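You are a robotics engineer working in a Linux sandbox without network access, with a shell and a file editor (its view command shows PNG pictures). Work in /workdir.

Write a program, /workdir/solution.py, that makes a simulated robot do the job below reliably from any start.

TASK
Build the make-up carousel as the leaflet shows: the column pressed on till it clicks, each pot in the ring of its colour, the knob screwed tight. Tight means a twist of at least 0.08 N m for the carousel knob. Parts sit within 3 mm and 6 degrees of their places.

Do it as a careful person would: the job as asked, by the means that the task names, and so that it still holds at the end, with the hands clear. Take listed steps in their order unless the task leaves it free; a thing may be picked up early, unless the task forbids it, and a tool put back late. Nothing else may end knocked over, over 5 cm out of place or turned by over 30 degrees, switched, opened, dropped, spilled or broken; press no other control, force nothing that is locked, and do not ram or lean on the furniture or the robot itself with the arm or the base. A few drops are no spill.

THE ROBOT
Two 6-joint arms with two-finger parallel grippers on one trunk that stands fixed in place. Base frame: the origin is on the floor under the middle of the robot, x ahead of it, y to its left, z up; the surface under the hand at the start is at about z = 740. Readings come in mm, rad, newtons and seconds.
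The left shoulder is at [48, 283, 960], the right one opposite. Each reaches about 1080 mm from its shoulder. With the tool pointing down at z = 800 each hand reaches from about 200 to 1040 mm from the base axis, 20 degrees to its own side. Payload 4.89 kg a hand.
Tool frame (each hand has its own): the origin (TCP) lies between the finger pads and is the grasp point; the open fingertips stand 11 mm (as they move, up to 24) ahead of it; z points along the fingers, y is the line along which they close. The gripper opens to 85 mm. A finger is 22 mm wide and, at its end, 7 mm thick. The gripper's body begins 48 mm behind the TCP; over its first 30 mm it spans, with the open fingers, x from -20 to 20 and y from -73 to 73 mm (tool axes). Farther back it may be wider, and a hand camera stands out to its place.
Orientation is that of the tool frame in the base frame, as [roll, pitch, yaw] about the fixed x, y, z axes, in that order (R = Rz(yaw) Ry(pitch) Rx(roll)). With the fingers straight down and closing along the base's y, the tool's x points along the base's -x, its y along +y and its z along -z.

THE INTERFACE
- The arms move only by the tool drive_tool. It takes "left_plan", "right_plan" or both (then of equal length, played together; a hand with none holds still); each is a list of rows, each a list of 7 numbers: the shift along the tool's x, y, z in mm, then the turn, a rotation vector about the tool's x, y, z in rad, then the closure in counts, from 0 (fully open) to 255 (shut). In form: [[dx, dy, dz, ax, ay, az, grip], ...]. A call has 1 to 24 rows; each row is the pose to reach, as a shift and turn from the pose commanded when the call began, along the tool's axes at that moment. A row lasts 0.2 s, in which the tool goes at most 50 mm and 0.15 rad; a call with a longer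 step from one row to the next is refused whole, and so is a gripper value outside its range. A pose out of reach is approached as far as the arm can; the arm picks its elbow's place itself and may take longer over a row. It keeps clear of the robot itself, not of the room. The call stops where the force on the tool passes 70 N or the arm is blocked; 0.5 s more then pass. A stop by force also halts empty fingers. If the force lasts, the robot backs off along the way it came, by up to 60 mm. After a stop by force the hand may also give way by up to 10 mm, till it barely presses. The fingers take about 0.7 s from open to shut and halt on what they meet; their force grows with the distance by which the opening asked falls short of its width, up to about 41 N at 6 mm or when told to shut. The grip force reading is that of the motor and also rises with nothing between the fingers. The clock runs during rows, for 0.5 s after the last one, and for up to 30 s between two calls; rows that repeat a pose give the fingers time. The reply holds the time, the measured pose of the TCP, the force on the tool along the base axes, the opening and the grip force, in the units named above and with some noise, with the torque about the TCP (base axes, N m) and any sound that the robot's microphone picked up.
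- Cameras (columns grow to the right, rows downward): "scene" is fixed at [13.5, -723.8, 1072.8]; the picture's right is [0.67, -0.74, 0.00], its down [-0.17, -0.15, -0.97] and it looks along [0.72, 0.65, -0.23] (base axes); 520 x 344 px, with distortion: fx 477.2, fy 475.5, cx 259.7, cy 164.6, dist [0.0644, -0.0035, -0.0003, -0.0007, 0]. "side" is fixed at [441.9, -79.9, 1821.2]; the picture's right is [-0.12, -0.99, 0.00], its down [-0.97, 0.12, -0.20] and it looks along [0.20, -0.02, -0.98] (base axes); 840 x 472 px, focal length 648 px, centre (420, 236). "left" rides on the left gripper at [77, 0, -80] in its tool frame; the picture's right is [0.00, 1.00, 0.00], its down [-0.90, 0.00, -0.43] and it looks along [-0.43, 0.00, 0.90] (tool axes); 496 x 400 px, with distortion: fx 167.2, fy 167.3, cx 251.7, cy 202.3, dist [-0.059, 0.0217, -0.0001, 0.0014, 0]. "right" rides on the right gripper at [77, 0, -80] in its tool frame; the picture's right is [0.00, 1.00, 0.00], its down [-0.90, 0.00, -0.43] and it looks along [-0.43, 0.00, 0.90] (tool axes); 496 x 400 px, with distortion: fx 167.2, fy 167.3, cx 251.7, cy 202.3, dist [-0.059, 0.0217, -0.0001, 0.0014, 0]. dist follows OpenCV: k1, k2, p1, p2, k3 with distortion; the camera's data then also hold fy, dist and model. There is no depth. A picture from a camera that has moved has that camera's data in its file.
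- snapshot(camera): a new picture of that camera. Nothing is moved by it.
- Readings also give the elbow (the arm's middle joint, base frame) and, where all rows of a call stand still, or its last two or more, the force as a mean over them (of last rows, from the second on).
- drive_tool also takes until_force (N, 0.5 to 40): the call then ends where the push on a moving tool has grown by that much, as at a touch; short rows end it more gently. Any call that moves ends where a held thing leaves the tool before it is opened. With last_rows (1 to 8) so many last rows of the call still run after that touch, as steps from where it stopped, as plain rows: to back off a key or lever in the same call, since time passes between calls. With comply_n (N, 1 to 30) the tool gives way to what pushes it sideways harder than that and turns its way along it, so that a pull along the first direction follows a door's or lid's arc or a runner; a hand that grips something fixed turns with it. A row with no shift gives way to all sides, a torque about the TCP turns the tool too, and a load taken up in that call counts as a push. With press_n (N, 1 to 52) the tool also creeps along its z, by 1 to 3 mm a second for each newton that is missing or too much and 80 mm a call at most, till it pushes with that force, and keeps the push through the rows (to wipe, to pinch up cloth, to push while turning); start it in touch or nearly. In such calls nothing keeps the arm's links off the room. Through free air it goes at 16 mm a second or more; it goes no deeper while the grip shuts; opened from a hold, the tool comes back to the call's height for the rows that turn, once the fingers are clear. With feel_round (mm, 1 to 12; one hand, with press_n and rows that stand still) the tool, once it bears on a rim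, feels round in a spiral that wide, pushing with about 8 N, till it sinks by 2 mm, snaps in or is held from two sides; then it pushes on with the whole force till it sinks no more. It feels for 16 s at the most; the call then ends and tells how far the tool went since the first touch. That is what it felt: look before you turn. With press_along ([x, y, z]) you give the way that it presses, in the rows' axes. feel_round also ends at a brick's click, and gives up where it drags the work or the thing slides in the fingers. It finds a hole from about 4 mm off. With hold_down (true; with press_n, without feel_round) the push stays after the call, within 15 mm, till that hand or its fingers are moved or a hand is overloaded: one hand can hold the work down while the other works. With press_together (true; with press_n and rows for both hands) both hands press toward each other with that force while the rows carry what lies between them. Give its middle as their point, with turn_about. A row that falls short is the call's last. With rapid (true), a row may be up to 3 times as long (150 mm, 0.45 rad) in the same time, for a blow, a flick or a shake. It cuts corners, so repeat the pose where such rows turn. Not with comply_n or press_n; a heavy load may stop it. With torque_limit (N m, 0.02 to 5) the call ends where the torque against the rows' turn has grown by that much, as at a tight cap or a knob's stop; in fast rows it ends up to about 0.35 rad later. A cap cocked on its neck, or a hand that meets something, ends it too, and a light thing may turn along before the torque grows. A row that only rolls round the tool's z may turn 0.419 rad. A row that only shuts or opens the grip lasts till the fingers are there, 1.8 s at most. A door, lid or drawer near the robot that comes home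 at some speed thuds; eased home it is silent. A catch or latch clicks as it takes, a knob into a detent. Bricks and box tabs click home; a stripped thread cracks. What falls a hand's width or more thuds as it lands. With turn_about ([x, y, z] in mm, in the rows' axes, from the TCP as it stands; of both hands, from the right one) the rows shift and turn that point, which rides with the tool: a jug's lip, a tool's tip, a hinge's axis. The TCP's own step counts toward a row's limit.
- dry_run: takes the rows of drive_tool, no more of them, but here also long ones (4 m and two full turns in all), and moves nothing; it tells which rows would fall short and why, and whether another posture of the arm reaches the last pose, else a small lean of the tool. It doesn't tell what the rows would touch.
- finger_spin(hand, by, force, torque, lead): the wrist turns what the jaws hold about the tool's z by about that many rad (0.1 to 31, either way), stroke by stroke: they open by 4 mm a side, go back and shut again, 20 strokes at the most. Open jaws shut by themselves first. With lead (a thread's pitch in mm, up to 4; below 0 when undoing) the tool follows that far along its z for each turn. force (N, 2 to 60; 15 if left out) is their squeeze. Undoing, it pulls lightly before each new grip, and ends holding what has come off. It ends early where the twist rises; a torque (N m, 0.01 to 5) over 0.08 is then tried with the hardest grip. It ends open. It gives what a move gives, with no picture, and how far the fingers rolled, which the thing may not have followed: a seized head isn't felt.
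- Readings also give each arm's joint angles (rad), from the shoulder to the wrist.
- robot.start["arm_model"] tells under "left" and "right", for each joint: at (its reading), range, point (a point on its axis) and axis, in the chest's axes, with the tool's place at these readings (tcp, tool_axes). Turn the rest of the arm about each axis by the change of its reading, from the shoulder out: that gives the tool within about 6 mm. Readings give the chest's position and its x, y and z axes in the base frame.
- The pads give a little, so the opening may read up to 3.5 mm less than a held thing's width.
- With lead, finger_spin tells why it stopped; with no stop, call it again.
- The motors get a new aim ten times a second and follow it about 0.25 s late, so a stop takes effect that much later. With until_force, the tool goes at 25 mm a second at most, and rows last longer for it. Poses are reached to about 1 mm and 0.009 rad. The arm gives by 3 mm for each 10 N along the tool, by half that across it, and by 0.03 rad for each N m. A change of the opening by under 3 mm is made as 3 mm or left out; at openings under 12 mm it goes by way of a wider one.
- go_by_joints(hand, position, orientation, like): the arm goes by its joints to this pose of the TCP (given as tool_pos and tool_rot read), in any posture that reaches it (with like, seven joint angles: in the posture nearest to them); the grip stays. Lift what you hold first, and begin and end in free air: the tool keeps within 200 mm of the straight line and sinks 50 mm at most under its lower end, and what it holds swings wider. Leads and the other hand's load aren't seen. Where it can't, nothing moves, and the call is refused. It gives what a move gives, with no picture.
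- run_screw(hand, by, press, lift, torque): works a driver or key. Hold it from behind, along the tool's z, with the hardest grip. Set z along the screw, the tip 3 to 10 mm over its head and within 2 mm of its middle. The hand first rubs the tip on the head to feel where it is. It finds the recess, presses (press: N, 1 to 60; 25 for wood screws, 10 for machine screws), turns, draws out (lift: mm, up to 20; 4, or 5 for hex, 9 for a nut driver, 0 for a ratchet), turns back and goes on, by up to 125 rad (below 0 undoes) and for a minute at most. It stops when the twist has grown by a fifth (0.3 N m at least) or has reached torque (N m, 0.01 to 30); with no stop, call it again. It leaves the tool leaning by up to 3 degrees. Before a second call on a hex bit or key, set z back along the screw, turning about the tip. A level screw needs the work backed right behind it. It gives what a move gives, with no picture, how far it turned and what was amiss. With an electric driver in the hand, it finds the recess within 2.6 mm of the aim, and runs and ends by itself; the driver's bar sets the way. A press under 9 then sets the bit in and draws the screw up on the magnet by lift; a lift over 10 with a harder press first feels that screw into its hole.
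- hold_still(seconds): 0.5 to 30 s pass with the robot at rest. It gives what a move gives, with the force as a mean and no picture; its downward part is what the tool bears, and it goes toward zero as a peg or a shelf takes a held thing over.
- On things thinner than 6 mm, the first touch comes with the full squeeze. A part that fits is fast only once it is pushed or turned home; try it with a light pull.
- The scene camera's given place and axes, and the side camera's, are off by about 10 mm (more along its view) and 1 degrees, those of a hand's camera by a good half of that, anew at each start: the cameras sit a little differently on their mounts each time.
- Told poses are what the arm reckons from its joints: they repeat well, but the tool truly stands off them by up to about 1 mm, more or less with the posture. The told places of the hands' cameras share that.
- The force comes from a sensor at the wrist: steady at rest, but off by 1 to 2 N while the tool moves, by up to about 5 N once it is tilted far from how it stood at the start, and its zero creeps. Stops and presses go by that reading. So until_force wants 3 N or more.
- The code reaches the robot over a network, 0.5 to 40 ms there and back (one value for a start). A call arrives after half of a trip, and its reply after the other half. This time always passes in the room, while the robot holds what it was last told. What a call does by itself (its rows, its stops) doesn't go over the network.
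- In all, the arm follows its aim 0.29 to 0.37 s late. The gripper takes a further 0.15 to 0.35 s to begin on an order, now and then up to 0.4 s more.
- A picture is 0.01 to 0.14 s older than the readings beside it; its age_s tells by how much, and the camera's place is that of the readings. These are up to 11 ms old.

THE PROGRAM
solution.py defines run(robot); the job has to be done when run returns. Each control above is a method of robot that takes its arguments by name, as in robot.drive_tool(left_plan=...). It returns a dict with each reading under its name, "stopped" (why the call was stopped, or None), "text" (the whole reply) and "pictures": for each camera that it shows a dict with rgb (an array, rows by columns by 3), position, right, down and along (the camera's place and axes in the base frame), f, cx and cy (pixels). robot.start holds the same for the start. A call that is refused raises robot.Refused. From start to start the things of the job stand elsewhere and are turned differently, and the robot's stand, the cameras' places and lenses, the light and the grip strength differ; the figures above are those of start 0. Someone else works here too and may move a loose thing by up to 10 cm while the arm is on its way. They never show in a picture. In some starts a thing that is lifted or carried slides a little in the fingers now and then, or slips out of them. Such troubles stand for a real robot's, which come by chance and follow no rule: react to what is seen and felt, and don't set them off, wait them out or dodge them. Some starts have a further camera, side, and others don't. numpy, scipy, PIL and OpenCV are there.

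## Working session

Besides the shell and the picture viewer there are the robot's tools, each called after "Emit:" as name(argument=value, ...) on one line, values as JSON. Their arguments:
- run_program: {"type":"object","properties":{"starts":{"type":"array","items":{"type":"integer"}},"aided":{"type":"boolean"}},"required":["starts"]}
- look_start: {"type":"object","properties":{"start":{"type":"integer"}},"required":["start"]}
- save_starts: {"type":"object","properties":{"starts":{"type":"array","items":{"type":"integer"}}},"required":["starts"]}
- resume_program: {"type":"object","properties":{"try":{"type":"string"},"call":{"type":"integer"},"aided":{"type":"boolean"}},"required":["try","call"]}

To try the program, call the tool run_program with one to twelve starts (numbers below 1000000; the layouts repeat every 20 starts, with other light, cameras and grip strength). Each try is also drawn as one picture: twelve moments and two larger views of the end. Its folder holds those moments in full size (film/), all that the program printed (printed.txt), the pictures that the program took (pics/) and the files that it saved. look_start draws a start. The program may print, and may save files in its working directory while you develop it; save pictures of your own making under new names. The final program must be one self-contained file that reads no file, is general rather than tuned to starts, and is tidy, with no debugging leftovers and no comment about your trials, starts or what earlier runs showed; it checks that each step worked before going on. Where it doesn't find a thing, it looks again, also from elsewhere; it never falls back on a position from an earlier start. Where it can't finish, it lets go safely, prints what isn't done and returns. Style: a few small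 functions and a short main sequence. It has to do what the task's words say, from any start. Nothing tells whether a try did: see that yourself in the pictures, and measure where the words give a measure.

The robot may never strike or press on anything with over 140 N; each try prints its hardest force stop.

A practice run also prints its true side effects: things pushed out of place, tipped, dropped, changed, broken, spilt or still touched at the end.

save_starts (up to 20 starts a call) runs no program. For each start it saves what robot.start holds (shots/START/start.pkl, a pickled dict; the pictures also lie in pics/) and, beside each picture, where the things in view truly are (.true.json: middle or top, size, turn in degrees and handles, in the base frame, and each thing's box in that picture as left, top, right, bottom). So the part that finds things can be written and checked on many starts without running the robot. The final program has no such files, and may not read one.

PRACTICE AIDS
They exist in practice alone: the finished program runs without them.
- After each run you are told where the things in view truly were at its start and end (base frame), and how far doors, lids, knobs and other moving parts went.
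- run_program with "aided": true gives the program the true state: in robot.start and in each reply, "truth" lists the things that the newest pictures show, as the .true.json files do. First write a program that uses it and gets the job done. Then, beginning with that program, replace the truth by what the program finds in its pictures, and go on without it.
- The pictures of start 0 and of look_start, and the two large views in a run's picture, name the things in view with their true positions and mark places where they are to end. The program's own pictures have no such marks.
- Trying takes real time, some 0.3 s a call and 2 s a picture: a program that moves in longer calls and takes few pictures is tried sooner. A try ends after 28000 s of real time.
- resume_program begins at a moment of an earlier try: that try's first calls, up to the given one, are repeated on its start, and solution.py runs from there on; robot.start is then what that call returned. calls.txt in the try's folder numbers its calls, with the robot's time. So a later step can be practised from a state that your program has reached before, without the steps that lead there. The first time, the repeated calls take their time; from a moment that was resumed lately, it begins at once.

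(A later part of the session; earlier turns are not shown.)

```bash
cd /workdir; cat src/c_view.py src/d_find.py
```

```text
# ---------------------------------------------------------------- pictures

class View:
    """A hand camera's picture. Mount and white are that camera's offset and colour cast."""

    def __init__(self, picture, mount, white, tool, opening):
        self.told = frame(picture["position"], [picture["right"], picture["down"], picture["along"]])
        self.mount, self.white, self.tool, self.rgb = mount, white, tool, picture["rgb"]
        self.focal = np.array([picture["f"], picture.get("fy", picture["f"])])
        self.centre = np.array([picture["cx"], picture["cy"]])
        self.distortion = picture.get("dist", [0] * 5)
        self.image = cv2.GaussianBlur(self.rgb.astype(np.float32), (0, 0), 0.7)
        self.contrast = opponents(self.image)
        self.grain = grain(opponents(np.log(self.image + 20)))
        self.open = self.past_gripper(opening)

    def camera(self):
        return self.told @ pose(self.mount[:3], self.mount[3:] / 100)

    def project(self, points):
        local = apply(np.linalg.inv(self.camera()), points)
        x, y = np.moveaxis(local[..., :2] / np.maximum(local[..., 2:], 1), -1, 0).clip(-3, 3)
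        k1, k2, p1, p2, k3 = self.distortion
        r2 = np.minimum(x * x + y * y, 4.5)
        radial = 1 + r2 * (k1 + r2 * (k2 + r2 * k3))
        return np.stack([x * radial + 2 * p1 * x * y + p2 * (r2 + 2 * x * x),
                         y * radial + 2 * p2 * x * y + p1 * (r2 + 2 * y * y)], -1) * self.focal + self.centre

    def past_gripper(self, opening):
        """Mask of the pixels that the gripper leaves free."""
        covered = np.zeros(self.image.shape[:2], np.uint8)
        for corners in gripper_blocks(opening):
            cv2.fillConvexPoly(covered, cv2.convexHull(self.project(apply(self.tool, corners)).astype(np.int32)), 1)
        covered[[0, -1]] = covered[:, [0, -1]] = 1
        return 1 - cv2.dilate(covered, np.ones((7, 7), np.uint8)).astype(np.float32)

    def showing(self, colour, pixels):
        """1 at those of the pixels that are nearest to this colour, else 0."""
        red, green, blue = np.moveaxis(np.log(sample(self.image, pixels) / self.white + 8), -1, 0)
        tint = red - green + 1j * ((red + green) / 2 - blue)
        gaps = {name: np.abs(tint[..., None] - tints).min(-1) for name, tints in TINTS.items()}
        return np.float32(gaps[colour] <= np.min(list(gaps.values()), 0))

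    def sees(self, points, blockers=()):
        """Which of the points are in the picture, and hidden neither by the gripper nor by a (shape, pose)."""
        visible = sample(self.open, self.project(points)) > 0.99
        for shape, place in blockers:
            inverse = np.linalg.inv(place)
            visible[visible] = ~shape.hides(apply(inverse, points[visible]), apply(inverse, self.camera()[:3, 3]))
        return visible

    def trace(self, shape, place, blockers=()):
        """The visible outline of a shape: its points, their pixels and the normals there."""
        points, tangents = shape.outline(apply(np.linalg.inv(place), self.camera()[:3, 3]))
        pixels = self.project(apply(place, points))
        normals = unit(self.project(apply(place, points + 0.1 * tangents)) - pixels)[:, ::-1] * [1, -1]
        keep = self.sees(apply(place, points), blockers)
        return points[keep], pixels[keep], normals[keep]

    def edges_near(self, pixels, normals, span):
        """For each pixel, the offset along its normal to the likeliest edge and how clear that is."""
        offsets = np.arange(-span - 1, span + 1.1, 0.5)
        profile = sample(self.contrast, pixels[:, None] + normals[:, None] * offsets[:, None], cv2.INTER_CUBIC)
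        slope = np.linalg.norm(profile[:, 2:] - profile[:, :-2], axis=2)
        before, here, after = slope[:, :-2], slope[:, 1:-1], slope[:, 2:]
        peak = (here >= before) & (here > after)
        offsets = offsets[2:-2] + 0.25 * (before - after) / np.minimum(before - 2 * here + after, -1e-6)
        best = np.arange(len(pixels)), np.argmax(peak * here / (1 + (offsets / span) ** 2), 1)
        strength = peak[best] * here[best] / (profile[..., 0].mean(1) + 35)
        return offsets[best] * peak[best], strength / (strength + 0.03)

    def agreement(self, pixels, normals):
        """From -1 to 1: how well the picture's edges at these pixels run across these normals."""
        x, y = normals[..., 0], normals[..., 1]
        return (sample(self.grain, pixels) * np.stack([x * x - y * y, 2 * x * y], -1)).sum(-1)


def colour_cast(views):
    """The colour of the brightest things in these pictures, which are white."""
    pixels = np.vstack([view.image[::4, ::4].reshape(-1, 3) for view in views])
    white = pixels[pixels[:, 2] >= np.percentile(pixels[:, 2], 98)].mean(0) * (0.99, 1, 1.01)
    return white / white.mean()


def sample(image, pixels, method=cv2.INTER_LINEAR):
    flat = np.asarray(pixels, np.float32).reshape(-1, 2)
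    padded = np.resize(flat, (len(flat) // 1000 + 1, 1000, 2))
    values = cv2.remap(image, padded, None, method).reshape(-1, *image.shape[2:])
    return values[:len(flat)].reshape(np.shape(pixels)[:-1] + image.shape[2:])


def opponents(image):
    """Brightness and two colour differences; these count more, as shadows hardly change them."""
    return cv2.transform(image, np.array([[0.58, 0.58, 0.58], [2.2, -2.2, 0], [1.1, 1.1, -2.2]]))


def grain(image):
    """Edge direction at each pixel as a doubled-angle vector, of length 1 on clear edges."""
    gx, gy = (cv2.Sobel(image, cv2.CV_32F, dx, 1 - dx, scale=1 / 8) for dx in (1, 0))
    energy = (gx * gx + gy * gy).sum(2)
    noise = 6 * np.median(energy[energy > 0])
    return np.dstack([(gx * gx - gy * gy).sum(2), 2 * (gx * gy).sum(2)]) / (energy + noise)[..., None]


# ---------------------------------------------------------------- fitting shapes to pictures

def slide(shape, place, views, span, blockers=()):
    """Shift a shape sideways to where its outline best agrees with the pictures."""
    steps = np.arange(-span, span + 0.1, 2.0)
    shifts = np.array(list(itertools.product(steps, steps, (-4, 0, 4))))
    total = np.zeros(len(shifts))
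    for view in views:
        points, pixels, normals = view.trace(shape, place, blockers)
        points = apply(place, points)
        rates = np.array([view.project(points + axis) - pixels for axis in np.eye(3)])
        total += (view.agreement(pixels + np.tensordot(shifts, rates, 1), normals) - 0.3).sum(1)
    return shifted(place, shifts[total.argmax()]), total.max()


def refine(shape, place, views, doubt, blockers=(), axes=np.eye(4), spans=(4, 3, 2, 1.5), mount=None):
    """Pull a shape's outline onto the edges in the pictures.

    The doubt says how far it may be off along and about the given axes. With a mount,
    that camera offset is fitted too.
    """
    pivot = axes.copy()
    pivot[:3, 3] = apply(place, shape.middle)
    local = relative(pivot, place)
    doubt = np.r_[doubt, [] if mount is None else [10, 10, 10, 2, 2, 2]]
    free = np.diag(doubt)[doubt > 0]
    values = (np.r_[np.zeros(6), [] if mount is None else mount] / doubt.clip(1e-9))[doubt > 0]

    def placed(values):
        change = values @ free
        if mount is not None:
            mount[:] = change[6:]
        return pivot @ pose(change[:3], change[3:6]) @ local

    def misfit(values):
        at = placed(values)
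        return np.concatenate([values * 0.5] + [weights * ((view.project(apply(at, points)) - targets) * normals).sum(1)
                                                for view, points, targets, normals, weights in matches])

    for span in spans:
        matches = []
        for view in views:
            points, pixels, normals = view.trace(shape, placed(values), blockers)
            offsets, weights = view.edges_near(pixels, normals, span)
            matches.append((view, points, pixels + offsets[:, None] * normals, normals, weights))
        values = least_squares(misfit, values, loss="soft_l1", f_scale=0.3, max_nfev=8).x
    return placed(values)


def support(shape, place, views, blockers=()):
    """For every visible point of the outline, from 0 to 1: whether the pictures show an edge there."""
    found = [[0.0]]
    for view in views:
        _, pixels, normals = view.trace(shape, place, blockers)
        offsets, weights = view.edges_near(pixels, normals, 1.5)
        found.append((weights > 0) * view.agreement(pixels, normals).clip(0) * np.exp(-(offsets / 1.2) ** 2))
    return np.concatenate(found)


# ---------------------------------------------------------------- finding parts

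CELL = 3.0
RING_ORBIT = 44
AREA = (260, -680), (980, 600)
LEVELS = {"divider": [34], "column": [14, 64]}
RIMS = {"foot": (10, 65, 71), "large tray": (24, 85, 92), "small tray": (14, 73, 80), "bearing": (14, 7, 26)}


def floor_grid(low, high, height):
    x, y = np.meshgrid(np.arange(low[0], high[0], CELL), np.arange(low[1], high[1], CELL), indexing="ij")
    return np.dstack([x, y, np.full_like(x, height)])


def overlay_views(views, grid, measure):
    """Average what the views measure at the points of a level grid, trusting steep views most."""
    total, weights = 0, 0.02
    for view in views:
        pixels = view.project(grid)
        weight = sample(view.open, pixels) * unit(view.camera()[:3, 3] - grid)[..., 2].clip(0) ** 4
        total, weights = total + weight * measure(view, pixels), weights + weight
    return total / weights


def roundness(view, pixels, inner, outer):
    """How well the edges round each grid point follow circles of these radii."""
    steps = np.arange(-32, 33) * CELL
    offsets = steps + 1j * steps[:, None]
    band = (abs(offsets) > inner) & (abs(offsets) < outer)
    kernel = band * np.exp(2j * np.angle(offsets)) / band.sum()
    edges = grain(np.log(sample(view.image, pixels) + 20)) * sample(view.open, pixels)[..., None]
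    return cv2.filter2D(edges[..., 0], -1, kernel.real) + cv2.filter2D(edges[..., 1], -1, kernel.imag)


def likely_spots(name, views, low, high, level, taken=(), count=3):
    """The likeliest places of a part within a rectangle, leaving out the taken (centre, radius) discs."""
    if name in RIMS:
        height, inner, outer = RIMS[name]
        grid = floor_grid(np.subtract(low, outer), np.add(high, outer), level + height)
        heat = overlay_views(views, grid, lambda view, pixels: roundness(view, pixels, inner, outer))
        tinted = overlay_views(views, grid, lambda view, pixels: 1 - sum(view.showing(c, pixels) for c in ("white", "felt")))
        heat *= 1 - cv2.GaussianBlur(tinted, (0, 0), outer / 2 / CELL)
    else:
        heat, size = 0, 7 if name in ("divider", "column") else 0.6 * SHAPES[name].radius
        for height in LEVELS.get(name, [18]):
            grid = floor_grid(np.subtract(low, 60), np.add(high, 60), level + height)
            share = overlay_views(views, grid, lambda view, pixels: view.showing(COLOURS[name], pixels))
            heat += cv2.GaussianBlur(share, (0, 0), size / CELL) - 2 * cv2.GaussianBlur(share, (0, 0), 50 / CELL)
    heat[(grid[..., :2] < low).any(-1) | (grid[..., :2] > high).any(-1)] = 0
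    for centre, radius in taken:
        heat[apart(grid, centre) < radius] = 0
    spots = []
    while len(spots) < count and heat.max() > 0.08:
        spots.append(np.r_[grid[np.unravel_index(heat.argmax(), heat.shape)][:2], level])
        heat[apart(grid, spots[-1]) < 36] = 0
    return spots


def find_board(views):
    """The parts board's pose and half sizes, from the felt that covers it."""
    grid = floor_grid(*AREA, FELT)
    felt = overlay_views(views, grid, lambda view, pixels: view.showing("felt", pixels)) > 0.5
    _, labels, stats, _ = cv2.connectedComponentsWithStats(cv2.morphologyEx(np.uint8(felt), cv2.MORPH_OPEN, np.ones((5, 5))))
    patch = labels == 1 + stats[1:, cv2.CC_STAT_AREA].argmax()
    centre, size, degrees = cv2.minAreaRect(np.float32(grid[patch][:, :2]))
    yaw = np.radians((degrees + 45) % 90 - 45)
    return pose((*centre, TABLE), yaw * UP), np.sort(size) / 2 + 6


def rests(name):
    """The ways in which a part may rest: turn, height of its middle, doubt of its turn, and how usual it is."""
    shape = SHAPES[name]
    around = np.arange(12) * np.pi / 6
    level, loose = (0.005, 0.005, 0.2), (0.15, 0.15, 0.2)
    if name == "divider":
        return ([(pose(turn=yaw / 2 * UP), shape.height / 2, loose, 1) for yaw in around]
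                + [(pose(turn=yaw / 2 * UP) @ pose(turn=(np.pi / 2, 0, 0)), 2, loose, 0.8) for yaw in around])
    ways = [(pose(), shape.height / 2, level, 1), (pose(), shape.height / 2, loose, 0.8)]
    if shape.radius < 30 and name != "column":
        ways += [(pose(turn=0.27 * heading(yaw)), shape.height / 2, loose, 0.8) for yaw in around[::2]]
    if name in COLOURS:
        ways += [(pose(turn=(np.pi, 0, 0)), shape.height / 2, level, 0.9)]
        ways += [(pose(turn=np.pi / 2 * heading(yaw)), shape.radius, (0.02, 0.02, 0.2), 0.8) for yaw in around]
    return ways


def colour_share(name, place, views, blockers=()):
    shape = SHAPES[name]
    shares = []
    for view in views:
        points = view.trace(shape, place, blockers)[0]
        inside = points * ([0.9, 0, 1] if name == "divider" else [0.7, 0.7, 0.85]) + 0.15 * shape.middle
        shares.append(view.showing(COLOURS[name], view.project(apply(place, inside))))
    return np.concatenate(shares).sum() / max(sum(map(len, shares)), 1)


def best_fit(name, spot, views):
    """The pose near a spot that explains the pictures best, and the evidence for it."""
    shape = SHAPES[name]
    tries = []
    for turn, height, doubt, usual in rests(name):
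        place = pose(spot + height * UP) @ turn @ pose(-shape.middle)
        place, score = slide(shape, place, views, 30 if name == "column" else 14)
        tries.append((score * usual, place, doubt, usual))
    fits = []
    for _, place, doubt, usual in sorted(tries, key=lambda found: -found[0])[:6]:
        place = refine(shape, place, views, (10, 10, 5, *doubt), spans=(3, 3, 2, 1.5))
        fits.append((place, usual * (support(shape, place, views) - 0.2).sum()))
    return max(fits, key=lambda fit: fit[1])


def slot_angle(tray, views):
    """The turn of the large tray's slots about its axis, from the bright pairs of ribs that form them."""
    angles = np.radians(np.arange(0, 90, 0.25))
    out = heading(angles[:, None] + np.arange(4) * np.pi / 2)[:, :, None]
    gaps = out * np.r_[20:29:2, 78:85][:, None] + 24 * UP
    score = 0
    for view in views:
        pixels = view.project(apply(tray, [gaps + side * np.cross(UP, out) for side in (-4.5, 0, 4.5)]))
        left, gap, right = np.log(sample(view.image, pixels).sum(-1) + 30)
        score += ((np.minimum(left, right) - gap).clip(-0.2, 0.2) * sample(view.open, pixels).min(0)).sum((1, 2))
    return angles[score.argmax()]


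def ring_place(pot, tray, views):
    """The pose of a pot's ring on the small tray, from its colour."""
    angles = np.radians(np.arange(360))
    circles = RING_ORBIT * heading(angles)[:, None] + (SHAPES[pot].radius + 2) * heading(angles[::10]) + 9 * UP
    shares = 0
    for view in views:
        pixels = view.project(apply(tray, circles))
        shares += (view.showing(pot, pixels) * sample(view.open, pixels)).mean(1)
    angle = np.angle((shares ** 4 * np.exp(1j * angles)).sum())
    return tray @ pose(turn=angle * UP) @ pose((RING_ORBIT, 0, 4))
```

```bash
cd /workdir; cat src/e_hand.py src/f_table.py
```

```text
# ---------------------------------------------------------------- one arm

ELBOW_UP = (0, 0.5, 0, 1.5, 2, 1.57, 0)
WRIST_LEVEL = (0.3, 0.6, 0, 2.2, 1.2, -1.36, 0)


class Hand:
    """An arm with its gripper and camera. Aim is the commanded pose of the tool, tool the measured one."""

    def __init__(self, robot, name):
        self.robot, self.name, self.side = robot, name, 1 if name == "left" else -1
        self.model = {key: np.array(value, float) for key, value in robot.start["arm_model"][name].items()}
        self.chest = frame(robot.start["chest position"], robot.start["chest axes"])
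        self.flange = frame(self.model["tcp"], self.model["tool_axes"])
        self.base = apply(self.chest, self.model["point"][0])
        self.home = downward((430, self.side * 480, 1050))
        self.mount, self.white = np.zeros(6), np.ones(3)
        self.closure, self.load, self.held = 0, None, None
        self.read(robot.start)

    def read(self, reply):
        self.reply = reply
        self.tool = self.aim = pose(self.reading("tool_pos"), Rotation.from_euler("xyz", self.reading("tool_rot")).as_rotvec())
        self.opening = self.reading("opening")

    def reading(self, key):
        return np.array(self.reply[f"{self.name}_{key}"], float)

    def forward(self, joints):
        """The tool's pose at these joint angles, and a point and the axis of each joint."""
        link, points, axes = self.chest, [], []
        for point, axis, angle in zip(self.model["point"], self.model["axis"], joints - self.model["at"]):
            points.append(apply(link, point))
            axes.append(link[:3, :3] @ axis)
            link = link @ pose(point, axis * angle) @ pose(-point)
        return link @ self.flange, np.array(points), np.array(axes)

    def solve(self, target, posture=ELBOW_UP):
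        """Joint angles for a tool pose, well inside the arm's limits and above the table, or None."""
        joints = np.array(posture, float)
        for _ in range(40):
            tool, points, axes = self.forward(joints)
            error = np.r_[target[:3, 3] - tool[:3, 3], 200 * turn_of(target @ np.linalg.inv(tool))]
            if np.linalg.norm(error) < 0.5:
                easy = 0.35 < joints[3] < 2.75 and abs(np.sin(joints[5])) > 0.35 and abs(joints[6]) < 2.9
                return joints if easy and points[4:6, 2].min() > TABLE + 110 else None
            rates = np.c_[np.cross(axes, tool[:3, 3] - points), 200 * axes].T
            change = rates.T @ np.linalg.solve(rates @ rates.T + 100 * np.eye(6), error)
            joints = np.clip(joints + change * min(1, 0.4 / abs(change).max()), *self.model["range"].T)
        return None

    def reaches(self, *targets):
        return all(self.solve(target) is not None for target in targets)

    def within_reach(self, target):
        """The pose itself, or the nearest one toward the arm's base that it can take."""
        for distance in range(0, 300, 15):
            nearer = shifted(target, distance * unit((self.base - target[:3, 3]) * (1, 1, 0)))
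            if self.reaches(nearer):
                return nearer
        raise Trouble(f"the {self.name} arm cannot reach far enough")

    def halfway(self, target):
        """The pose halfway to a target, turned the way round that the wrist allows."""
        middle, joints = between(self.aim, target, 0.5), self.solve(target)
        if joints is not None and np.linalg.norm(turn_of(relative(self.aim, target))) + abs(joints - self.reading("joint angles"))[6] > 1:
            middle[:3, :3] = self.forward((joints + self.reading("joint angles")) / 2)[0][:3, :3]
        return middle

    def cloud(self):
        """Points on the hand and on what it holds, in the tool frame."""
        load = [apply(self.held, self.load.shape.cloud[::5])] if self.load else []
        return np.vstack([hand_cloud(self.opening)] + load)

    def drive(self, steps, **options):
        rows = [[*map(float, step), self.closure] for step in steps]
        self.read(self.robot.drive_tool(**{f"{self.name}_plan": rows}, **options))
        if self.load and self.opening < self.load.width - 3:
            part, self.load = self.load, None
            part.place = pose((*(self.tool @ self.held)[:2, 3], FELT))
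            raise Trouble(f"the {part.kind} slipped out of the fingers")

    def move(self, *waypoints, pace=45, **options):
        """Drive through the waypoints in straight lines. False where a touch or a limit ended that early."""
        path = []
        for start, end in zip((self.aim, *waypoints), waypoints):
            shift, turn = np.linalg.norm(np.split(step_of(relative(start, end)), 2), axis=1)
            count = int(max(shift / pace, turn / 0.13)) + 1
            path += [between(start, end, share) for share in np.arange(1, count + 1) / count] + [end]
        for first in range(0, len(path), 22):
            start, rows = self.aim, path[first:first + 22]
            self.drive([step_of(relative(start, row)) for row in rows + rows[-1:]], **options)
            if self.reply["stopped"] or np.linalg.norm(rows[-1][:3, 3] - self.tool[:3, 3]) > 5:
                return False
            self.aim = between(rows[-1], self.tool, 0.3)
        return True

    def go(self, *waypoints, **options):
        if not self.move(*waypoints, **options):
            raise Trouble(f"the {self.name} hand was stopped on its way")

    def stay(self, rows=1, **options):
        aim = self.aim
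        self.drive(np.zeros((rows, 6)), **options)
        if not options:
            self.aim = aim

    def set_opening(self, opening):
        self.closure = int(255 * np.clip(1 - opening / 85, 0, 1))
        self.stay()

    def press(self, force, rows=10, **options):
        """Push straight down with this force."""
        self.stay(rows, press_n=force, press_along=list(map(float, -self.tool[2, :3])), **options)

    def swing(self, target, posture):
        """Go to a pose in another posture of the arm. False if the robot finds no way."""
        angles = Rotation.from_matrix(target[:3, :3]).as_euler("xyz")
        try:
            self.read(self.robot.go_by_joints(hand=self.name, position=target[:3, 3].tolist(),
                                              orientation=angles.tolist(), like=list(posture)))
        except self.robot.Refused:
            return False
        return True

    def spin(self, angle, centred):
        """Screw on what is between the fingers, then come back over its axis. True if the twist rose."""
        self.read(self.robot.finger_spin(hand=self.name, by=angle, force=20, torque=0.15, lead=1.25))
        rose = "twist" in (self.reply["stopped"] or "")
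        self.closure = int(255 * (1 - self.opening / 85))
        self.go(downward((*centred[:2, 3], self.tool[2, 3]), np.arctan2(-self.tool[0, 1], self.tool[1, 1])))
        return rose

    def tighten(self, torque):
        """Turn with the hardest grip, in small steps, till the wrist feels this torque."""
        self.go(downward(self.aim[:3, 3], 0.5))
        self.set_opening(0)
        rest = self.reading("wrist_torque")[2]
        for _ in range(40):
            self.go(self.aim @ pose(turn=0.025 * UP))
            if self.reading("wrist_torque")[2] - rest > torque:
                return True
        return False

    def view(self):
        picture = self.robot.snapshot(camera=self.name)["pictures"][self.name]
        return View(picture, self.mount, self.white, self.tool, self.opening)


# ---------------------------------------------------------------- what is known of the table

GRIPS = {  # height at which a part is gripped, how far the fingertips pass it, and the width there
    "foot": (42, 9, 16), "bearing": (8, 4.5, 50), "large tray": (30, 4, 32), "divider": (38, 10, 4),
    "column": (95, 18, 14), "small tray": (38, 12, 26), "knob": (21, 7, 32),
    **{pot: (SHAPES[pot].height - 10, 10, 2 * SHAPES[pot].radius) for pot in POTS},
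}
SEATS = {  # what carries a part, and where on it
    "bearing": ("foot", (0, 0, 16)), "large tray": ("foot", (0, 0, 30)), "divider": ("large tray", (53, 0, 4)),
    "column": ("large tray", (0, 0, 34)), "small tray": ("large tray", (0, 0, 109)), "knob": ("small tray", (0, 0, 59)),
}
FLOORS = {"foot": 13, "large tray": 4, "small tray": 4}
AROUND = [pose(turn=angle * UP) for angle in np.arange(24) * np.pi / 12]


class Part:
    def __init__(self, kind, place):
        self.kind, self.shape, self.place, self.fitted = kind, SHAPES[kind], place, False
        self.waist, self.bite, self.width = GRIPS[kind]

    @property
    def centre(self):
        return apply(self.place, self.shape.middle)

    def holds(self):
        """Tool poses in the part's frame that grip it from above with level jaws, each with its drawbacks."""
        upward = self.place[2, :3]
        level = 0 if self.kind == "divider" else np.arctan2(upward[1], upward[0])
        yaws = level + np.arange(0, 2 * np.pi, np.pi if self.kind == "divider" else np.pi / 12)
        for yaw, step, share in itertools.product(yaws, range(-11, 13), (1, 0.6, 0.3)):
            hold = downward(self.waist * UP, yaw, step * np.pi / 12) @ pose((share * self.bite - fingertip(self.width)) * UP)
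            tool = self.place @ hold
            steep = np.pi - lean_of(tool)
            if steep < 1.15 and abs(tool[2, 1]) < 0.35 and (step == 0 or "tray" not in self.kind):
                yield hold, 12 * steep + 25 * (1 - share) + 4 * min(abs(step), 2)


class Relief:
    """A height map of what stands on the table."""

    def __init__(self, points):
        self.heights = {0: np.full((500, 700), TABLE, np.float32)}
        np.maximum.at(self.heights[0], self.cells(points), points[:, 2])

    @staticmethod
    def cells(points):
        return tuple(np.clip(points[:, :2] / CELL + (0.5, 350.5), 0, (499, 699)).astype(int).T)

    def headroom(self, points, margin):
        """By how much the points are above everything that is within the margin of them sideways."""
        if margin not in self.heights:
            self.heights[margin] = cv2.dilate(self.heights[0], np.ones([2 * int(margin / CELL) + 1] * 2, np.uint8))
        return (points[:, 2] - self.heights[margin][self.cells(points)]).min()

    def crowding(self, points):
        """0 where the points are well clear, more the tighter it gets, infinite where they would touch."""
        if self.headroom(points, 3) < 1.5:
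            return np.inf
        return sum(weight for margin, weight in ((6, 25), (9, 12), (15, 6), (24, 3)) if self.headroom(points, margin) < 1.5)


class Table:
    """The parts board, the leaflet behind it and the parts."""

    def __init__(self, views):
        self.board, self.half = find_board(views)
        self.low, self.high = self.board[:2, 3] - (390, 560), self.board[:2, 3] + (185, 560)
        leaflet = floor_grid((185, -225), (400, 225), 0).reshape(-1, 3)
        leaflet[:, 2] = 1.4 * (leaflet[:, 0] - 185)
        felt = floor_grid(-self.half, self.half, FELT - TABLE).reshape(-1, 3)
        self.fixed = apply(self.board, np.vstack([leaflet, felt]))
        self.parts, self.holders = [], []

    def __getitem__(self, kind):
        return next(part for part in self.parts if part.kind == kind)

    def take_stock(self, views):
        """A first guess of where each part is. A part that isn't seen is put down at the board's middle."""
        for kind in SHAPES:
            count = 4 if kind == "divider" else 1
            spots = self.spots(kind, views, self.low, self.high, count=count)
            for spot in (spots + [self.board[:3, 3]] * count)[:count]:
                self.parts.append(Part(kind, pose((*spot[:2], FELT))))
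        self.holders = [part.centre for part in self.parts if part.kind in ("divider", "column")]

    def spots(self, kind, views, low, high, level=TABLE + 5, without=None, count=3):
        """Likely places of a part, apart from those of other parts that look like it."""
        alike = [part for part in self.parts if part is not without and COLOURS.get(part.kind) == COLOURS.get(kind)]
        taken = [(part.centre, 0.75 * part.shape.radius + 6) for part in alike if part.kind in COLOURS or not part.fitted]
        return likely_spots(kind, views, np.maximum(low, self.low), np.minimum(high, self.high), level, taken, count)

    def fitted(self):
        return [part for part in self.parts if part.fitted]

    def deck(self):
        """The topmost wide part of the carousel."""
        return [part for part in self.fitted() if part.kind in FLOORS][-1]

    def blockers(self, part):
        return [(other.shape, other.place) for other in self.fitted() if other is not part]

    def relief(self, without=None):
        return Relief(np.vstack([self.fixed] + [apply(part.place, part.shape.cloud) for part in self.parts if part is not without]))

    def levels(self, spot):
        """Heights of the surfaces near a spot that a part may rest on."""
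        return [TABLE + 5] + [part.place[2, 3] + FLOORS[part.kind] for part in self.fitted()
                              if part.kind in FLOORS and apart(part.centre, spot) < part.shape.radius + 40]

    def inside_board(self, points):
        return (self.half - abs(apply(np.linalg.inv(self.board), points)[..., :2])).min(-1)

    def free_spot(self, part, hands):
        """The place nearest to a part where it can stand level, with room round it and in easy reach."""
        grid = np.vstack([floor_grid(self.low + 90, self.high - 60, TABLE)[::3, ::3].reshape(-1, 3), part.centre])
        inside = self.inside_board(grid)
        grid[:, 2] = np.where(inside > 0, FELT, TABLE)
        wanted = 122 if part.kind == "foot" else part.shape.radius + 90
        others = [(other.centre, other.shape.radius - 30 * (other.kind == "bearing" and part.kind == "foot"))
                  for other in self.parts if other is not part and not (other.fitted and part.fitted)]
        gaps = np.min([apart(grid, centre) - radius for centre, radius in others + [(at, 15) for at in self.holders]], 0)
        reach = np.array([apart(grid, hand.base) for hand in hands])
        cost = apart(grid, part.centre) + 8 * (wanted - gaps).clip(0) + 4 * (abs(reach - 700) - 90).clip(0).sum(0)
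        cost += 30 * ((55 if part.kind == "foot" else part.shape.radius + 35) - abs(inside)).clip(0)
        cost[-1] -= 80 * (part.kind == "foot")
        return grid[cost.argmin()]
```

```bash
cd /workdir; cat src/g_job.py; cat dev/dbg.py
```

```text
# ---------------------------------------------------------------- the job

def seen(part, place, views, blockers=()):
    """Whether the pictures show the part at this place."""
    tinted = part.kind not in COLOURS or colour_share(part.kind, place, views, blockers) > 0.4
    return tinted and support(part.shape, place, views, blockers).mean() > 0.22


def near(place, seat, shift=3.5, turn=0.1):
    off = step_of(relative(seat, place))
    return np.linalg.norm(off[:3]) < shift and np.linalg.norm(off[3:5]) < turn


def set_level(part, views):
    """Use that a part which stands upright on the table or on the felt has a known height."""
    ground = min((TABLE, FELT), key=lambda height: abs(height - part.place[2, 3]))
    if lean_of(part.place) < 0.05 and abs(ground - part.place[2, 3]) < 3.5:
        upright = pose((*part.place[:2, 3], ground), turn_of(part.place) * UP)
        part.place = refine(part.shape, upright, views, (3, 3, 0.1, 0.002, 0.002, 0.1), spans=(2, 1.5))


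class Builder:
    def __init__(self, robot):
        self.robot = robot
        self.hands = [Hand(robot, "left"), Hand(robot, "right")]
        self.table = self.sighted_by = None
        self.deck_views = []

    # ------------------------------------------------------------ moving

    def travel(self, hand, target):
        """Go up, across and down, clear of everything, with the other hand out of the way."""
        for other in self.hands:
            if other is not hand and apart(other.aim[:3, 3], other.home[:3, 3]) > 20:
                self.cross(other, other.home)
        self.cross(hand, target)

    def cross(self, hand, target):
        corners = [hand.aim, hand.halfway(target), target]
        height = max(hand.aim[2, 3], target[2, 3])
        if self.table:
            relief, cloud = self.table.relief(hand.load), hand.cloud()
            margin = 36 if hand.load else 60
            for start, end, share in [(*corners[i:i + 2], share) for i in (0, 1) for share in np.linspace(0, 1, 9)]:
                tool = between(start, end, share)
                height = max(height, tool[2, 3] + 15 - relief.headroom(apply(tool, cloud), margin))
        hand.go(*[hand.within_reach(shifted(corner, (height - corner[2, 3]) * UP)) for corner in corners], target)

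    def ranked(self, hand, choices, cloud, relief):
        """Of (tool pose, cost, tag) choices, the (pose, tag) of those with room and in reach, best first."""
        costs = [cost + relief.crowding(apply(tool, cloud)) + np.linalg.norm(turn_of(relative(hand.home, tool)))
                 for tool, cost, _ in choices]
        for index in np.argsort(costs):
            tool, _, tag = choices[index]
            if costs[index] < np.inf and hand.reaches(tool, shifted(tool, 70 * UP)):
                yield tool, tag

    def hands_for(self, spot):
        return sorted(self.hands, key=lambda hand: apart(hand.base, spot) - 30 * (hand is self.sighted_by))

    # ------------------------------------------------------------ looking

    def view_from(self, hand, tool):
        if self.table:
            tool = shifted(tool, max(0, 25 - self.table.relief(hand.load).headroom(apply(tool, hand.cloud()), 24)) * UP)
        self.travel(hand, hand.within_reach(tool))
        return hand.view()

    def look_round(self, hand, spot, height=915):
        if not hand.load and hand.closure:
            hand.set_opening(85)
        return [self.view_from(hand, downward((spot[0] + dx, spot[1] + dy, height)))
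                for dx, dy in ((-20, -70 * hand.side), (110, 0), (-20, 70 * hand.side))]

    def survey(self):
        """Pictures of the whole table."""
        views = []
        for hand in self.hands:
            own = [self.view_from(hand, downward((x, hand.side * y - 40, 1000)))
                   for x, y in ((540, 330), (770, 330), (770, 40), (540, 40))]
            hand.white[:] = colour_cast(own)
            views += own
        return views

    def calibrate(self, hand, spot):
        """Find how the hand's camera sits on its mount, from five views of the foot. Gives the foot's pose."""
        views = []
        for yaw, tilt in ((0, 0), (1.5, 0), (0.7, -0.35), (-0.7, 0.4), (-1.5, 0)):
            tool = downward((0, 0, 925), yaw, tilt)
            eye, ray = apply(tool, (77, 0, -80)), tool[:3, :3] @ (-0.25, 0, 0.97)
            views.append(self.view_from(hand, shifted(tool, (spot - eye + ray * (eye[2] - FELT - 10) / ray[2]) * (1, 1, 0))))
        shape, hand.mount[:] = SHAPES["foot"], 0
        place = refine(shape, pose(spot), views, (20, 20, 5, 0.05, 0.05, 0.001), spans=(14, 12, 8, 5, 3, 2, 1.5), mount=hand.mount)
        if min(support(shape, place, [view]).mean() for view in views) < 0.35:
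            hand.mount[:] = 0
            raise Trouble(f"the {hand.name} camera doesn't show the foot clearly")
        return place

    def get_ready(self):
        """Calibrate the cameras and find the board and the parts."""
        views = self.survey()
        table = Table(views)
        for spot in table.spots("foot", views, table.low, table.high, count=1):
            places = [self.calibrate(hand, spot) for hand in self.hands[::-1]]
            self.table = Table(views)
            self.table.take_stock(views)
            self.table["foot"].place = places[-1]
            return
        raise Trouble("the foot is not to be seen")

    def recognise(self, part, spot, views):
        """The pose of a part that the pictures show near a spot, or None."""
        fits = []
        for level in self.table.levels(spot):
            spots = self.table.spots(part.kind, views, spot[:2] - 140, spot[:2] + 140, level, part)
            for guess in sorted(spots, key=lambda guess: apart(guess, spot) * (part.kind == "divider")):
                place, evidence = best_fit(part.kind, guess, views)
                centre = apply(place, part.shape.middle)
                twin = any(np.linalg.norm(other.centre - centre) < 12 for other in self.table.parts
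                           if other is not part and other.kind == part.kind)
                if seen(part, place, views) and not twin:
                    fits.append((evidence, place))
                    break
        return max(fits, key=lambda fit: fit[0])[1] if fits else None

    def guesses(self, part):
        yield from (part.centre, part.centre)
        views = self.survey()
        yield from self.table.spots(part.kind, views, self.table.low, self.table.high, without=part)
        if self.table.fitted():
            yield self.table.deck().centre

    def find(self, part, hand=None):
        """Look for a loose part where it was last, then all over the table. Gives the close views of it."""
        for spot in self.guesses(part):
            for _ in range(3):
                views = self.look_round(hand or self.hands_for(spot)[0], spot)
                place = self.recognise(part, spot, views)
                if place is None:
                    break
                part.place = place
                if apart(part.centre, spot) < 35:
                    set_level(part, views)
                    return views
                spot = part.centre
        raise Trouble(f"the {part.kind} is not to be found")

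    def sight(self, hand):
        """Measure with this hand's camera where the carousel stands and how its trays are turned."""
        deck, self.sighted_by = self.table.deck(), None
        top = max(part.place[2, 3] + part.shape.height for part in self.table.fitted())
        for attempt in range(3):
            views = self.look_round(hand, deck.centre, max(880, top + 45))
            place, _ = slide(deck.shape, deck.place, views, 8, self.table.blockers(deck))
            place[2, 3] = deck.place[2, 3]
            place = refine(deck.shape, place, views, (4, 4, 0.3, 0.002, 0.002, 0.001), self.table.blockers(deck))
            found = all(seen(deck, place, [view], self.table.blockers(deck)) for view in views)
            if not found:
                spots = self.table.spots(deck.kind, views, place[:2, 3] - 150, place[:2, 3] + 150, place[2, 3], deck)
                place = pose(spots[0]) if spots else place
            change = pose(place[:3, 3] - deck.place[:3, 3])
            if found and deck.kind == "large tray":
                turn = (slot_angle(place, views) + np.pi / 4) % (np.pi / 2) - np.pi / 4
                change = place @ pose(turn=turn * UP) @ np.linalg.inv(deck.place)
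            for part in self.table.fitted():
                part.place = change @ part.place
            if found:
                self.sighted_by, self.deck_views = hand, views
                return
        raise Trouble("the carousel is not where it was")

    # ------------------------------------------------------------ picking up and putting down

    def goal_for(self, hand, part, held, goals):
        """Of the poses that a held part may go to, the one that suits the hand best, or None."""
        choices = [(goal @ np.linalg.inv(held), 0, goal) for goal in goals]
        choices = [choice for choice in choices if lean_of(choice[0]) > np.pi - 1.15]
        best = next(self.ranked(hand, choices, hand_cloud(part.width + 12), self.table.relief(part)), None)

    def choose_hold(self, hand, part, goals):
        """A way to grip the part that lets the hand both take it and bring it to one of its goals(hold)."""
        choices = [(part.place @ hold, cost, hold) for hold, cost in part.holds()]
        for _, hold in self.ranked(hand, choices, hand_cloud(part.width + 18), self.table.relief(part)):
            if self.goal_for(hand, part, np.linalg.inv(hold), goals(hold)) is not None:
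                return hold
        return None

    def pick(self, hand, part, hold, views):
        """Take a last look from just above the part, then grip it."""
        back = pose((apply(np.linalg.inv(hold), part.shape.cloud)[:, 2].min() - fingertip(part.width) - 12) * UP)
        hand.set_opening(part.width + 18)
        self.travel(hand, part.place @ hold @ back)
        latest = hand.view()
        place = refine(part.shape, part.place, [latest], (3, 3, 0.5, 0.01, 0.01, 0.02))
        if not seen(part, place, [latest]) or not near(place, part.place, 4):
            raise Trouble(f"the {part.kind} is no longer where it was")
        views = [view for view in views if seen(part, place, [view])] + [latest]
        lean = 0.05 if lean_of(place) > 0.05 else 0.002
        part.place = refine(part.shape, place, views, (3, 3, 20 * lean, lean, lean, 0.05), spans=(2, 1.5))
        hand.go(part.place @ hold @ back)
        if not hand.move(part.place @ hold, pace=4, until_force=5):
            raise Trouble(f"the fingers touched something beside the {part.kind}")
        hand.set_opening(0)
        if abs(hand.opening - part.width) > 3.5:
            raise Trouble(f"the fingers didn't close on the {part.kind}")
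        hand.load, hand.held = part, np.linalg.inv(hold)

    def check_hold(self, hand):
        """See how the part lies in the fingers now."""
        view, shape = hand.view(), hand.load.shape
        place = refine(shape, hand.tool @ hand.held, [view], (1, 0.3, 1, 0.005, 0.02, 0.005), axes=hand.tool, spans=(3, 2, 1.5))
        hand.held = relative(hand.tool, place)
        return view

    def lower(self, hand, goal):
        """Carry the held part over a goal and let it down till it touches. Gives how far above the goal that is."""
        part = hand.load
        rise = max(25, 10 - self.table.relief(part).headroom(apply(goal, part.shape.cloud), 9))
        self.travel(hand, shifted(goal, rise * UP) @ np.linalg.inv(hand.held))
        self.check_hold(hand)
        hand.go(shifted(goal, rise * UP) @ np.linalg.inv(hand.held))
        hand.move(shifted(goal, -8 * UP) @ np.linalg.inv(hand.held), pace=3, until_force=4)
        return (hand.tool @ hand.held)[2, 3] - goal[2, 3]

    def release(self, hand):
        part, hand.load = hand.load, None
        part.place = hand.tool @ hand.held
        hand.set_opening(part.width + 12)
        hand.go(hand.within_reach(shifted(hand.aim, (part.shape.height - part.waist + 45) * UP)))

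    def spots_on_table(self, part, hold, spot, upright=True):
        """Poses of a part that stands at a spot, or lies there after a quarter turn about the jaws' axis."""
        turns = [pose()] if upright else [pose(turn=sign * np.pi / 2 * hold[:3, 1]) for sign in (-1, 1)]
        rests = [shifted(turn, -apply(turn, part.shape.middle) * (1, 1, 0) - apply(turn, part.shape.cloud)[:, 2].min() * UP)
                 for turn in turns]
        return [pose(spot) @ yaw @ rest for rest in rests for yaw in AROUND]

    def move_aside(self, part, views, spot):
        """Set a part down at a spot: upright or, if it is upside down, on its side first."""
        def goals(hold):
            return self.spots_on_table(part, hold, spot, lean_of(part.place) < 2.2)
        hand, hold = self.plan(part, goals)
        targets = goals(hold)
        self.pick(hand, part, hold, views)
        self.lower(hand, self.goal_for(hand, part, hand.held, targets))
        self.release(hand)

    def plan(self, part, goals):
        for hand in self.hands_for(part.centre):
            hold = self.choose_hold(hand, part, goals)
            if hold is not None:
                return hand, hold
        raise Trouble(f"there is no room to grip the {part.kind}")

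    def let_go(self):
        """Free both hands: what they hold is stood on the table."""
        for hand in self.hands:
            part = hand.load
            if part:
                part.place = hand.tool @ hand.held
                spots = self.spots_on_table(part, np.linalg.inv(hand.held), self.table.free_spot(part, [hand]))
                goal = self.goal_for(hand, part, hand.held, spots)
                self.lower(hand, spots[0] if goal is None else goal)
                self.release(hand)
            elif hand.opening < 60 and hand.closure == 255:
                hand.set_opening(hand.opening + 14)

    # ------------------------------------------------------------ the leaflet's steps

    def place_foot(self):
        """The foot has to stand level, with room round it for the trays."""
        foot = self.table["foot"]
        foot.fitted = False
        views = self.find(foot)
        spot = self.table.free_spot(foot, self.hands)
        if apart(spot, foot.centre) > 1 or lean_of(foot.place) > 0.05:
            self.move_aside(foot, views, spot)
            self.find(foot)
        if lean_of(foot.place) > 0.05:
            raise Trouble("the foot doesn't stand level")
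        foot.fitted = True

    def seats(self, part, views):
        """The poses in which a part is in its place."""
        if part.kind in POTS:
            tray = self.table["small tray"]
            ring = ring_place(part.kind, tray.place, self.deck_views)
            ring = refine(RINGS[part.kind], ring, self.deck_views, (1.5, 1.5, 0.01, 0.001, 0.001, 0.001),
                          self.table.blockers(None), spans=(2, 1.5))
            return [ring @ yaw for yaw in AROUND]
        carrier, offset = SEATS[part.kind]
        base = self.table[carrier].place
        if part.kind == "divider":
            slots = [base @ yaw @ pose(offset) for yaw in AROUND[::6]]
            slot = next(slot for slot in slots if all(apart(slot[:3, 3], other.centre) > 20 for other in self.table.fitted()))
            return [slot, slot @ AROUND[12]]
        if part.kind == "small tray":
            teal = turn_of(relative(part.place, ring_place("teal", part.place, views)))
            return [base @ pose(offset) @ yaw @ pose(turn=-teal) for yaw in AROUND[::6]]
        return [base @ pose(offset) @ yaw for yaw in AROUND]

    def fetch(self, part):
        """Pick a part up, standing it upright first where need be. Gives the hand and the part's seat."""
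        for _ in range(4):
            if self.sighted_by is not self.hands_for(part.centre)[0]:
                self.sight(self.hands_for(part.centre)[0])
            views = self.find(part)
            if lean_of(part.place) > 0.5:
                self.move_aside(part, views, self.table.free_spot(part, self.hands_for(part.centre)[:1]))
                continue
            seats = self.seats(part, views)
            hand, hold = self.plan(part, lambda hold: seats)
            self.pick(hand, part, hold, views)
            return hand, self.goal_for(hand, part, hand.held, seats)
        raise Trouble(f"the {part.kind} doesn't stay upright")

    def insert(self, hand, seat, slack=3):
        """Let the held part down into its seat, feeling for the way in if it bears on a rim."""
        gap = self.lower(hand, seat)
        if gap > slack:
            hand.press(10, feel_round=4)
            hand.move(shifted(hand.aim, -(gap + 5) * UP), pace=3, until_force=4)
            gap = (hand.tool @ hand.held)[2, 3] - seat[2, 3]
        if not -5 < gap < slack:
            self.sighted_by = None
            raise Trouble(f"the {hand.load.kind} doesn't go into its place")

    def press_home(self, hand):
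        for force in (20, 30, 40, 52):
            hand.press(force)
            if "heard" in hand.reply["text"]:
                return
        raise Trouble("the column doesn't click")

    def fit(self, part):
        hand, seat = self.fetch(part)
        self.insert(hand, seat, 5 if part.kind == "column" else 3)
        if part.kind == "column":
            self.press_home(hand)
        if part.kind == "knob":
            self.screw_tight(hand, seat)
            seat = shifted(seat, -8 * UP)
        else:
            self.release(hand)
        part.place, part.fitted = seat, True
        self.sight(hand)
        blockers = self.table.blockers(part)
        place = refine(part.shape, part.place, self.deck_views, (3, 3, 2, 0.05, 0.05, 0.05), blockers)
        if not (near(place, part.place) and seen(part, place, self.deck_views, blockers)):
            part.fitted = False
            raise Trouble(f"the {part.kind} doesn't sit right")

    def hold_column(self, helper):
        """Grip the column between the trays from the side, so that it can't turn. Gives the way back."""
        middle = self.table["column"].place[:3, 3] + 46 * UP
        for skew in (0.15, 0.35, 0.6, 0):
            toward = unit((middle - helper.base) * (1, 1, 0)) @ pose(turn=-helper.side * skew * UP)[:3, :3]
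            grip = frame(middle - 10 * toward, [UP, np.cross(toward, UP), toward])
            way = [shifted(grip, 60 * UP - 150 * toward), shifted(grip, -115 * toward)]
            if all(helper.solve(tool, WRIST_LEVEL) is not None for tool in way + [grip]) and helper.swing(way[0], WRIST_LEVEL):
                helper.set_opening(50)
                helper.go(way[1])
                if not helper.move(grip, pace=5, until_force=6):
                    raise Trouble("the way to the column is blocked")
                helper.set_opening(0)
                return way[::-1]
        raise Trouble("the column is out of the other hand's reach")

    def screw_tight(self, hand, seat):
        """Start the knob on its thread, then have the other hand hold the column and turn till it is tight."""
        knob, helper = hand.load, next(other for other in self.hands if other is not hand)
        centred, hand.load = hand.aim, None
        hand.spin(12, centred)
        way_back = self.hold_column(helper)
        tight = any(hand.spin(10, centred) for _ in range(6)) and hand.tighten(0.2)
        hand.set_opening(knob.width + 18)
        hand.go(shifted(hand.aim, 50 * UP))
        helper.set_opening(50)
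        helper.go(*way_back)
        helper.swing(helper.home, ELBOW_UP)
        if not tight:
            raise Trouble("the knob doesn't get tight")

    def keep_trying(self, step, *arguments):
        for attempt in range(5):
            try:
                self.let_go()
                return step(*arguments)
            except (Trouble, self.robot.Refused) as trouble:
                if attempt == 4:
                    raise
                print(f"Trying again: {trouble}.")


def run(robot):
    builder = Builder(robot)
    try:
        builder.keep_trying(builder.get_ready)
        builder.keep_trying(builder.place_foot)
        for part in builder.table.parts[1:]:
            builder.keep_trying(builder.fit, part)
        print("The carousel is built.")
    except (Trouble, robot.Refused) as trouble:
        parts = builder.table.parts if builder.table else []
        print(f"Not finished: {trouble}. Not fitted:", ", ".join(part.kind for part in parts if not part.fitted) or "anything")
        builder.let_go()
    for hand in builder.hands:
        builder.cross(hand, hand.home)


# ======== DEBUG (not part of the final program)
import json as _json, time as _time, traceback as _tb, warnings as _w, pickle as _pk
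_w.filterwarnings("ignore")
np.set_printoptions(precision=1, suppress=True, linewidth=220)
_S = dict(truth=[], t=0, pics=[], calls=0, b=None, t0=_time.time())
def _short(n): return n.replace('carousel ', '').replace(' brush pot', '').replace('tray divider', 'divider').replace('bearing ring', 'bearing')
def _log(*a): print(f"[{_S['calls']:4d} {_S['t']:6.1f}]", *a)
def _terr(part, place=None):
    place = part.place if place is None else place
    c = apply(place, part.shape.middle); tt = [t for t in _S['truth'] if _short(t['name']) == part.kind]
    if not tt: return f"at {c} lean {np.degrees(lean_of(place)):.0f}"
    t = min(tt, key=lambda t: np.linalg.norm(t['centre'] - c))
    return f"at {c} lean {np.degrees(lean_of(place)):.1f} ERR {c - t['centre']} truetilt {t['tilt']} yaw {t['yaw']}"
class _Robot:
    def __init__(s, r): s._r = r; s.start = r.start; s.Refused = r.Refused
    def __getattr__(s, name):
        f = getattr(s._r, name)
        def g(**k):
            _S['calls'] += 1
            try: r = f(**k)
            except s.Refused as e:
                _log('REFUSED', name, e); raise
            _S['t'] = r.get('time_s', _S['t'])
            if name == 'snapshot': _S['truth'] = r.get('truth') or []
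            else:
                ex = [l[:170] for l in r['text'].split('\n') if l and not l.startswith(('left_', 'right_', 'chest', 'time_s', 'left joints', 'right joints'))]
                ex = [l for l in ex if 'changed by as much as was asked' not in l]
                if ex: _log('   reply', name, ex)
            return r
        return g
def _wrap(cls, name, after=None, before=None):
    f = getattr(cls, name)
    def g(self, *a, **k):
        if before: before(self, *a, **k)
        r = f(self, *a, **k)
        if after: after(r, self, *a, **k)
        return r
    setattr(cls, name, g)
def _sup(part, views, bl=()): return [round(float(support(part.shape, part.place, [v], bl).mean()), 2) for v in views]
def _view(r, h):
    b = _S['b']
    _S['pics'].append(dict(call=_S['calls'], hand=h.name, tool=h.tool, opening=float(h.opening), mount=h.mount.copy(), white=h.white.copy(), truth=_S['truth'],
        load=h.load.kind if h.load else None, held=h.held, parts=[(p.kind, p.place, p.fitted) for p in b.table.parts] if b.table else []))
_wrap(Hand, 'view', _view)
_wrap(Builder, '__init__', lambda r, b, robot: _S.update(b=b))
_wrap(Builder, 'calibrate', lambda r, b, h, spot: _log('calibrated', h.name, h.mount, r[:3, 3]))
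_wrap(Builder, 'get_ready', lambda r, b: _log('stock', b.table.board[:2, 3], [(p.kind, p.centre[:2]) for p in b.table.parts]))
_wrap(Builder, 'fit', before=lambda b, p: _log('==== fit', p.kind), after=lambda r, b, p: _log('fitted', p.kind, _terr(p), _sup(p, b.deck_views, b.table.blockers(p))))
_wrap(Builder, 'find', lambda r, b, p, hand=None: _log('found', p.kind, _terr(p), _sup(p, r)))
_wrap(Builder, 'sight', lambda r, b, h: _log('sighted', h.name, b.table.deck().kind, _terr(b.table.deck()), 'turn %.1f' % np.degrees(turn_of(b.table.deck().place)[2]), _sup(b.table.deck(), b.deck_views, b.table.blockers(b.table.deck()))))
_wrap(Builder, 'pick', lambda r, b, h, p, hold, v: _log('picked', h.name, p.kind, _terr(p), 'open', h.opening, 'steep %.0f' % (180 - np.degrees(lean_of(h.tool))), 'q6', h.reading('joint angles')[6], 'F', h.reading('contact_force')))
_wrap(Builder, 'check_hold', before=lambda b, h, *a: _S.update(held=h.held), after=lambda r, b, h, *a: _log('hold change', (apply(h.held, h.load.shape.middle) - apply(_S['held'], h.load.shape.middle)), np.degrees(turn_of(h.held @ np.linalg.inv(_S['held']))), _terr(h.load, h.tool @ h.held), 'sup %.2f' % support(h.load.shape, h.tool @ h.held, [h_view(r)]).mean() if h_view(r) else ''))
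def h_view(r): return r if isinstance(r, View) else None
_wrap(Builder, 'lower', lambda r, b, h, goal, *a, **k: _log('lowered gap %.1f' % r, 'goal', goal[:3, 3], 'off', (h.tool @ h.held)[:2, 3] - goal[:2, 3], 'F', h.reading('contact_force')))
_wrap(Hand, 'press', lambda r, h, force, *a, **k: _log('pressed', force, k, h.tool[:3, 3], h.reading('contact_force')))
_wrap(Hand, 'spin', lambda r, h, *a: _log('spun', r, h.tool[:3, 3], h.reading('contact_force')))
_wrap(Hand, 'tighten', lambda r, h, *a: _log('tightened', r, h.reading('wrist_torque')[2], 'yaw', np.arctan2(-h.tool[0, 1], h.tool[1, 1])))
_wrap(Builder, 'hold_column', lambda r, b, h: _log('column held', h.opening, h.reading('contact_force'), h.reading('joint angles')))
_run = run
def run(robot):
    try: _run(_Robot(robot))
    except Exception: print(_tb.format_exc())
    _log('END real %.0f s' % (_time.time() - _S['t0']))
    _pk.dump(_S['pics'], open('pics.pkl', 'wb'))
```

```bash
cd /workdir; ls runs runs/017 runs/017/*/ | head -80; cat runs/017/*/printed.txt 2>/dev/null | cut -c1-220 | head -120
```

```text
runs:
002_start0
003_start0
004_start0
005_start0
006_start0
007_start0
008_start0
009_start0
010_start0
011_start0
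012_start0
013_start0
014_start1
014_start13
014_start6
014_start8
015_start11
015_start16
015_start17
015_start2
015_start3
015_start4
015_start5
015_start7
016_start0
017_start0ls: cannot access 'runs/017': No such file or directory
ls: cannot access 'runs/017/*/': No such file or directory
```

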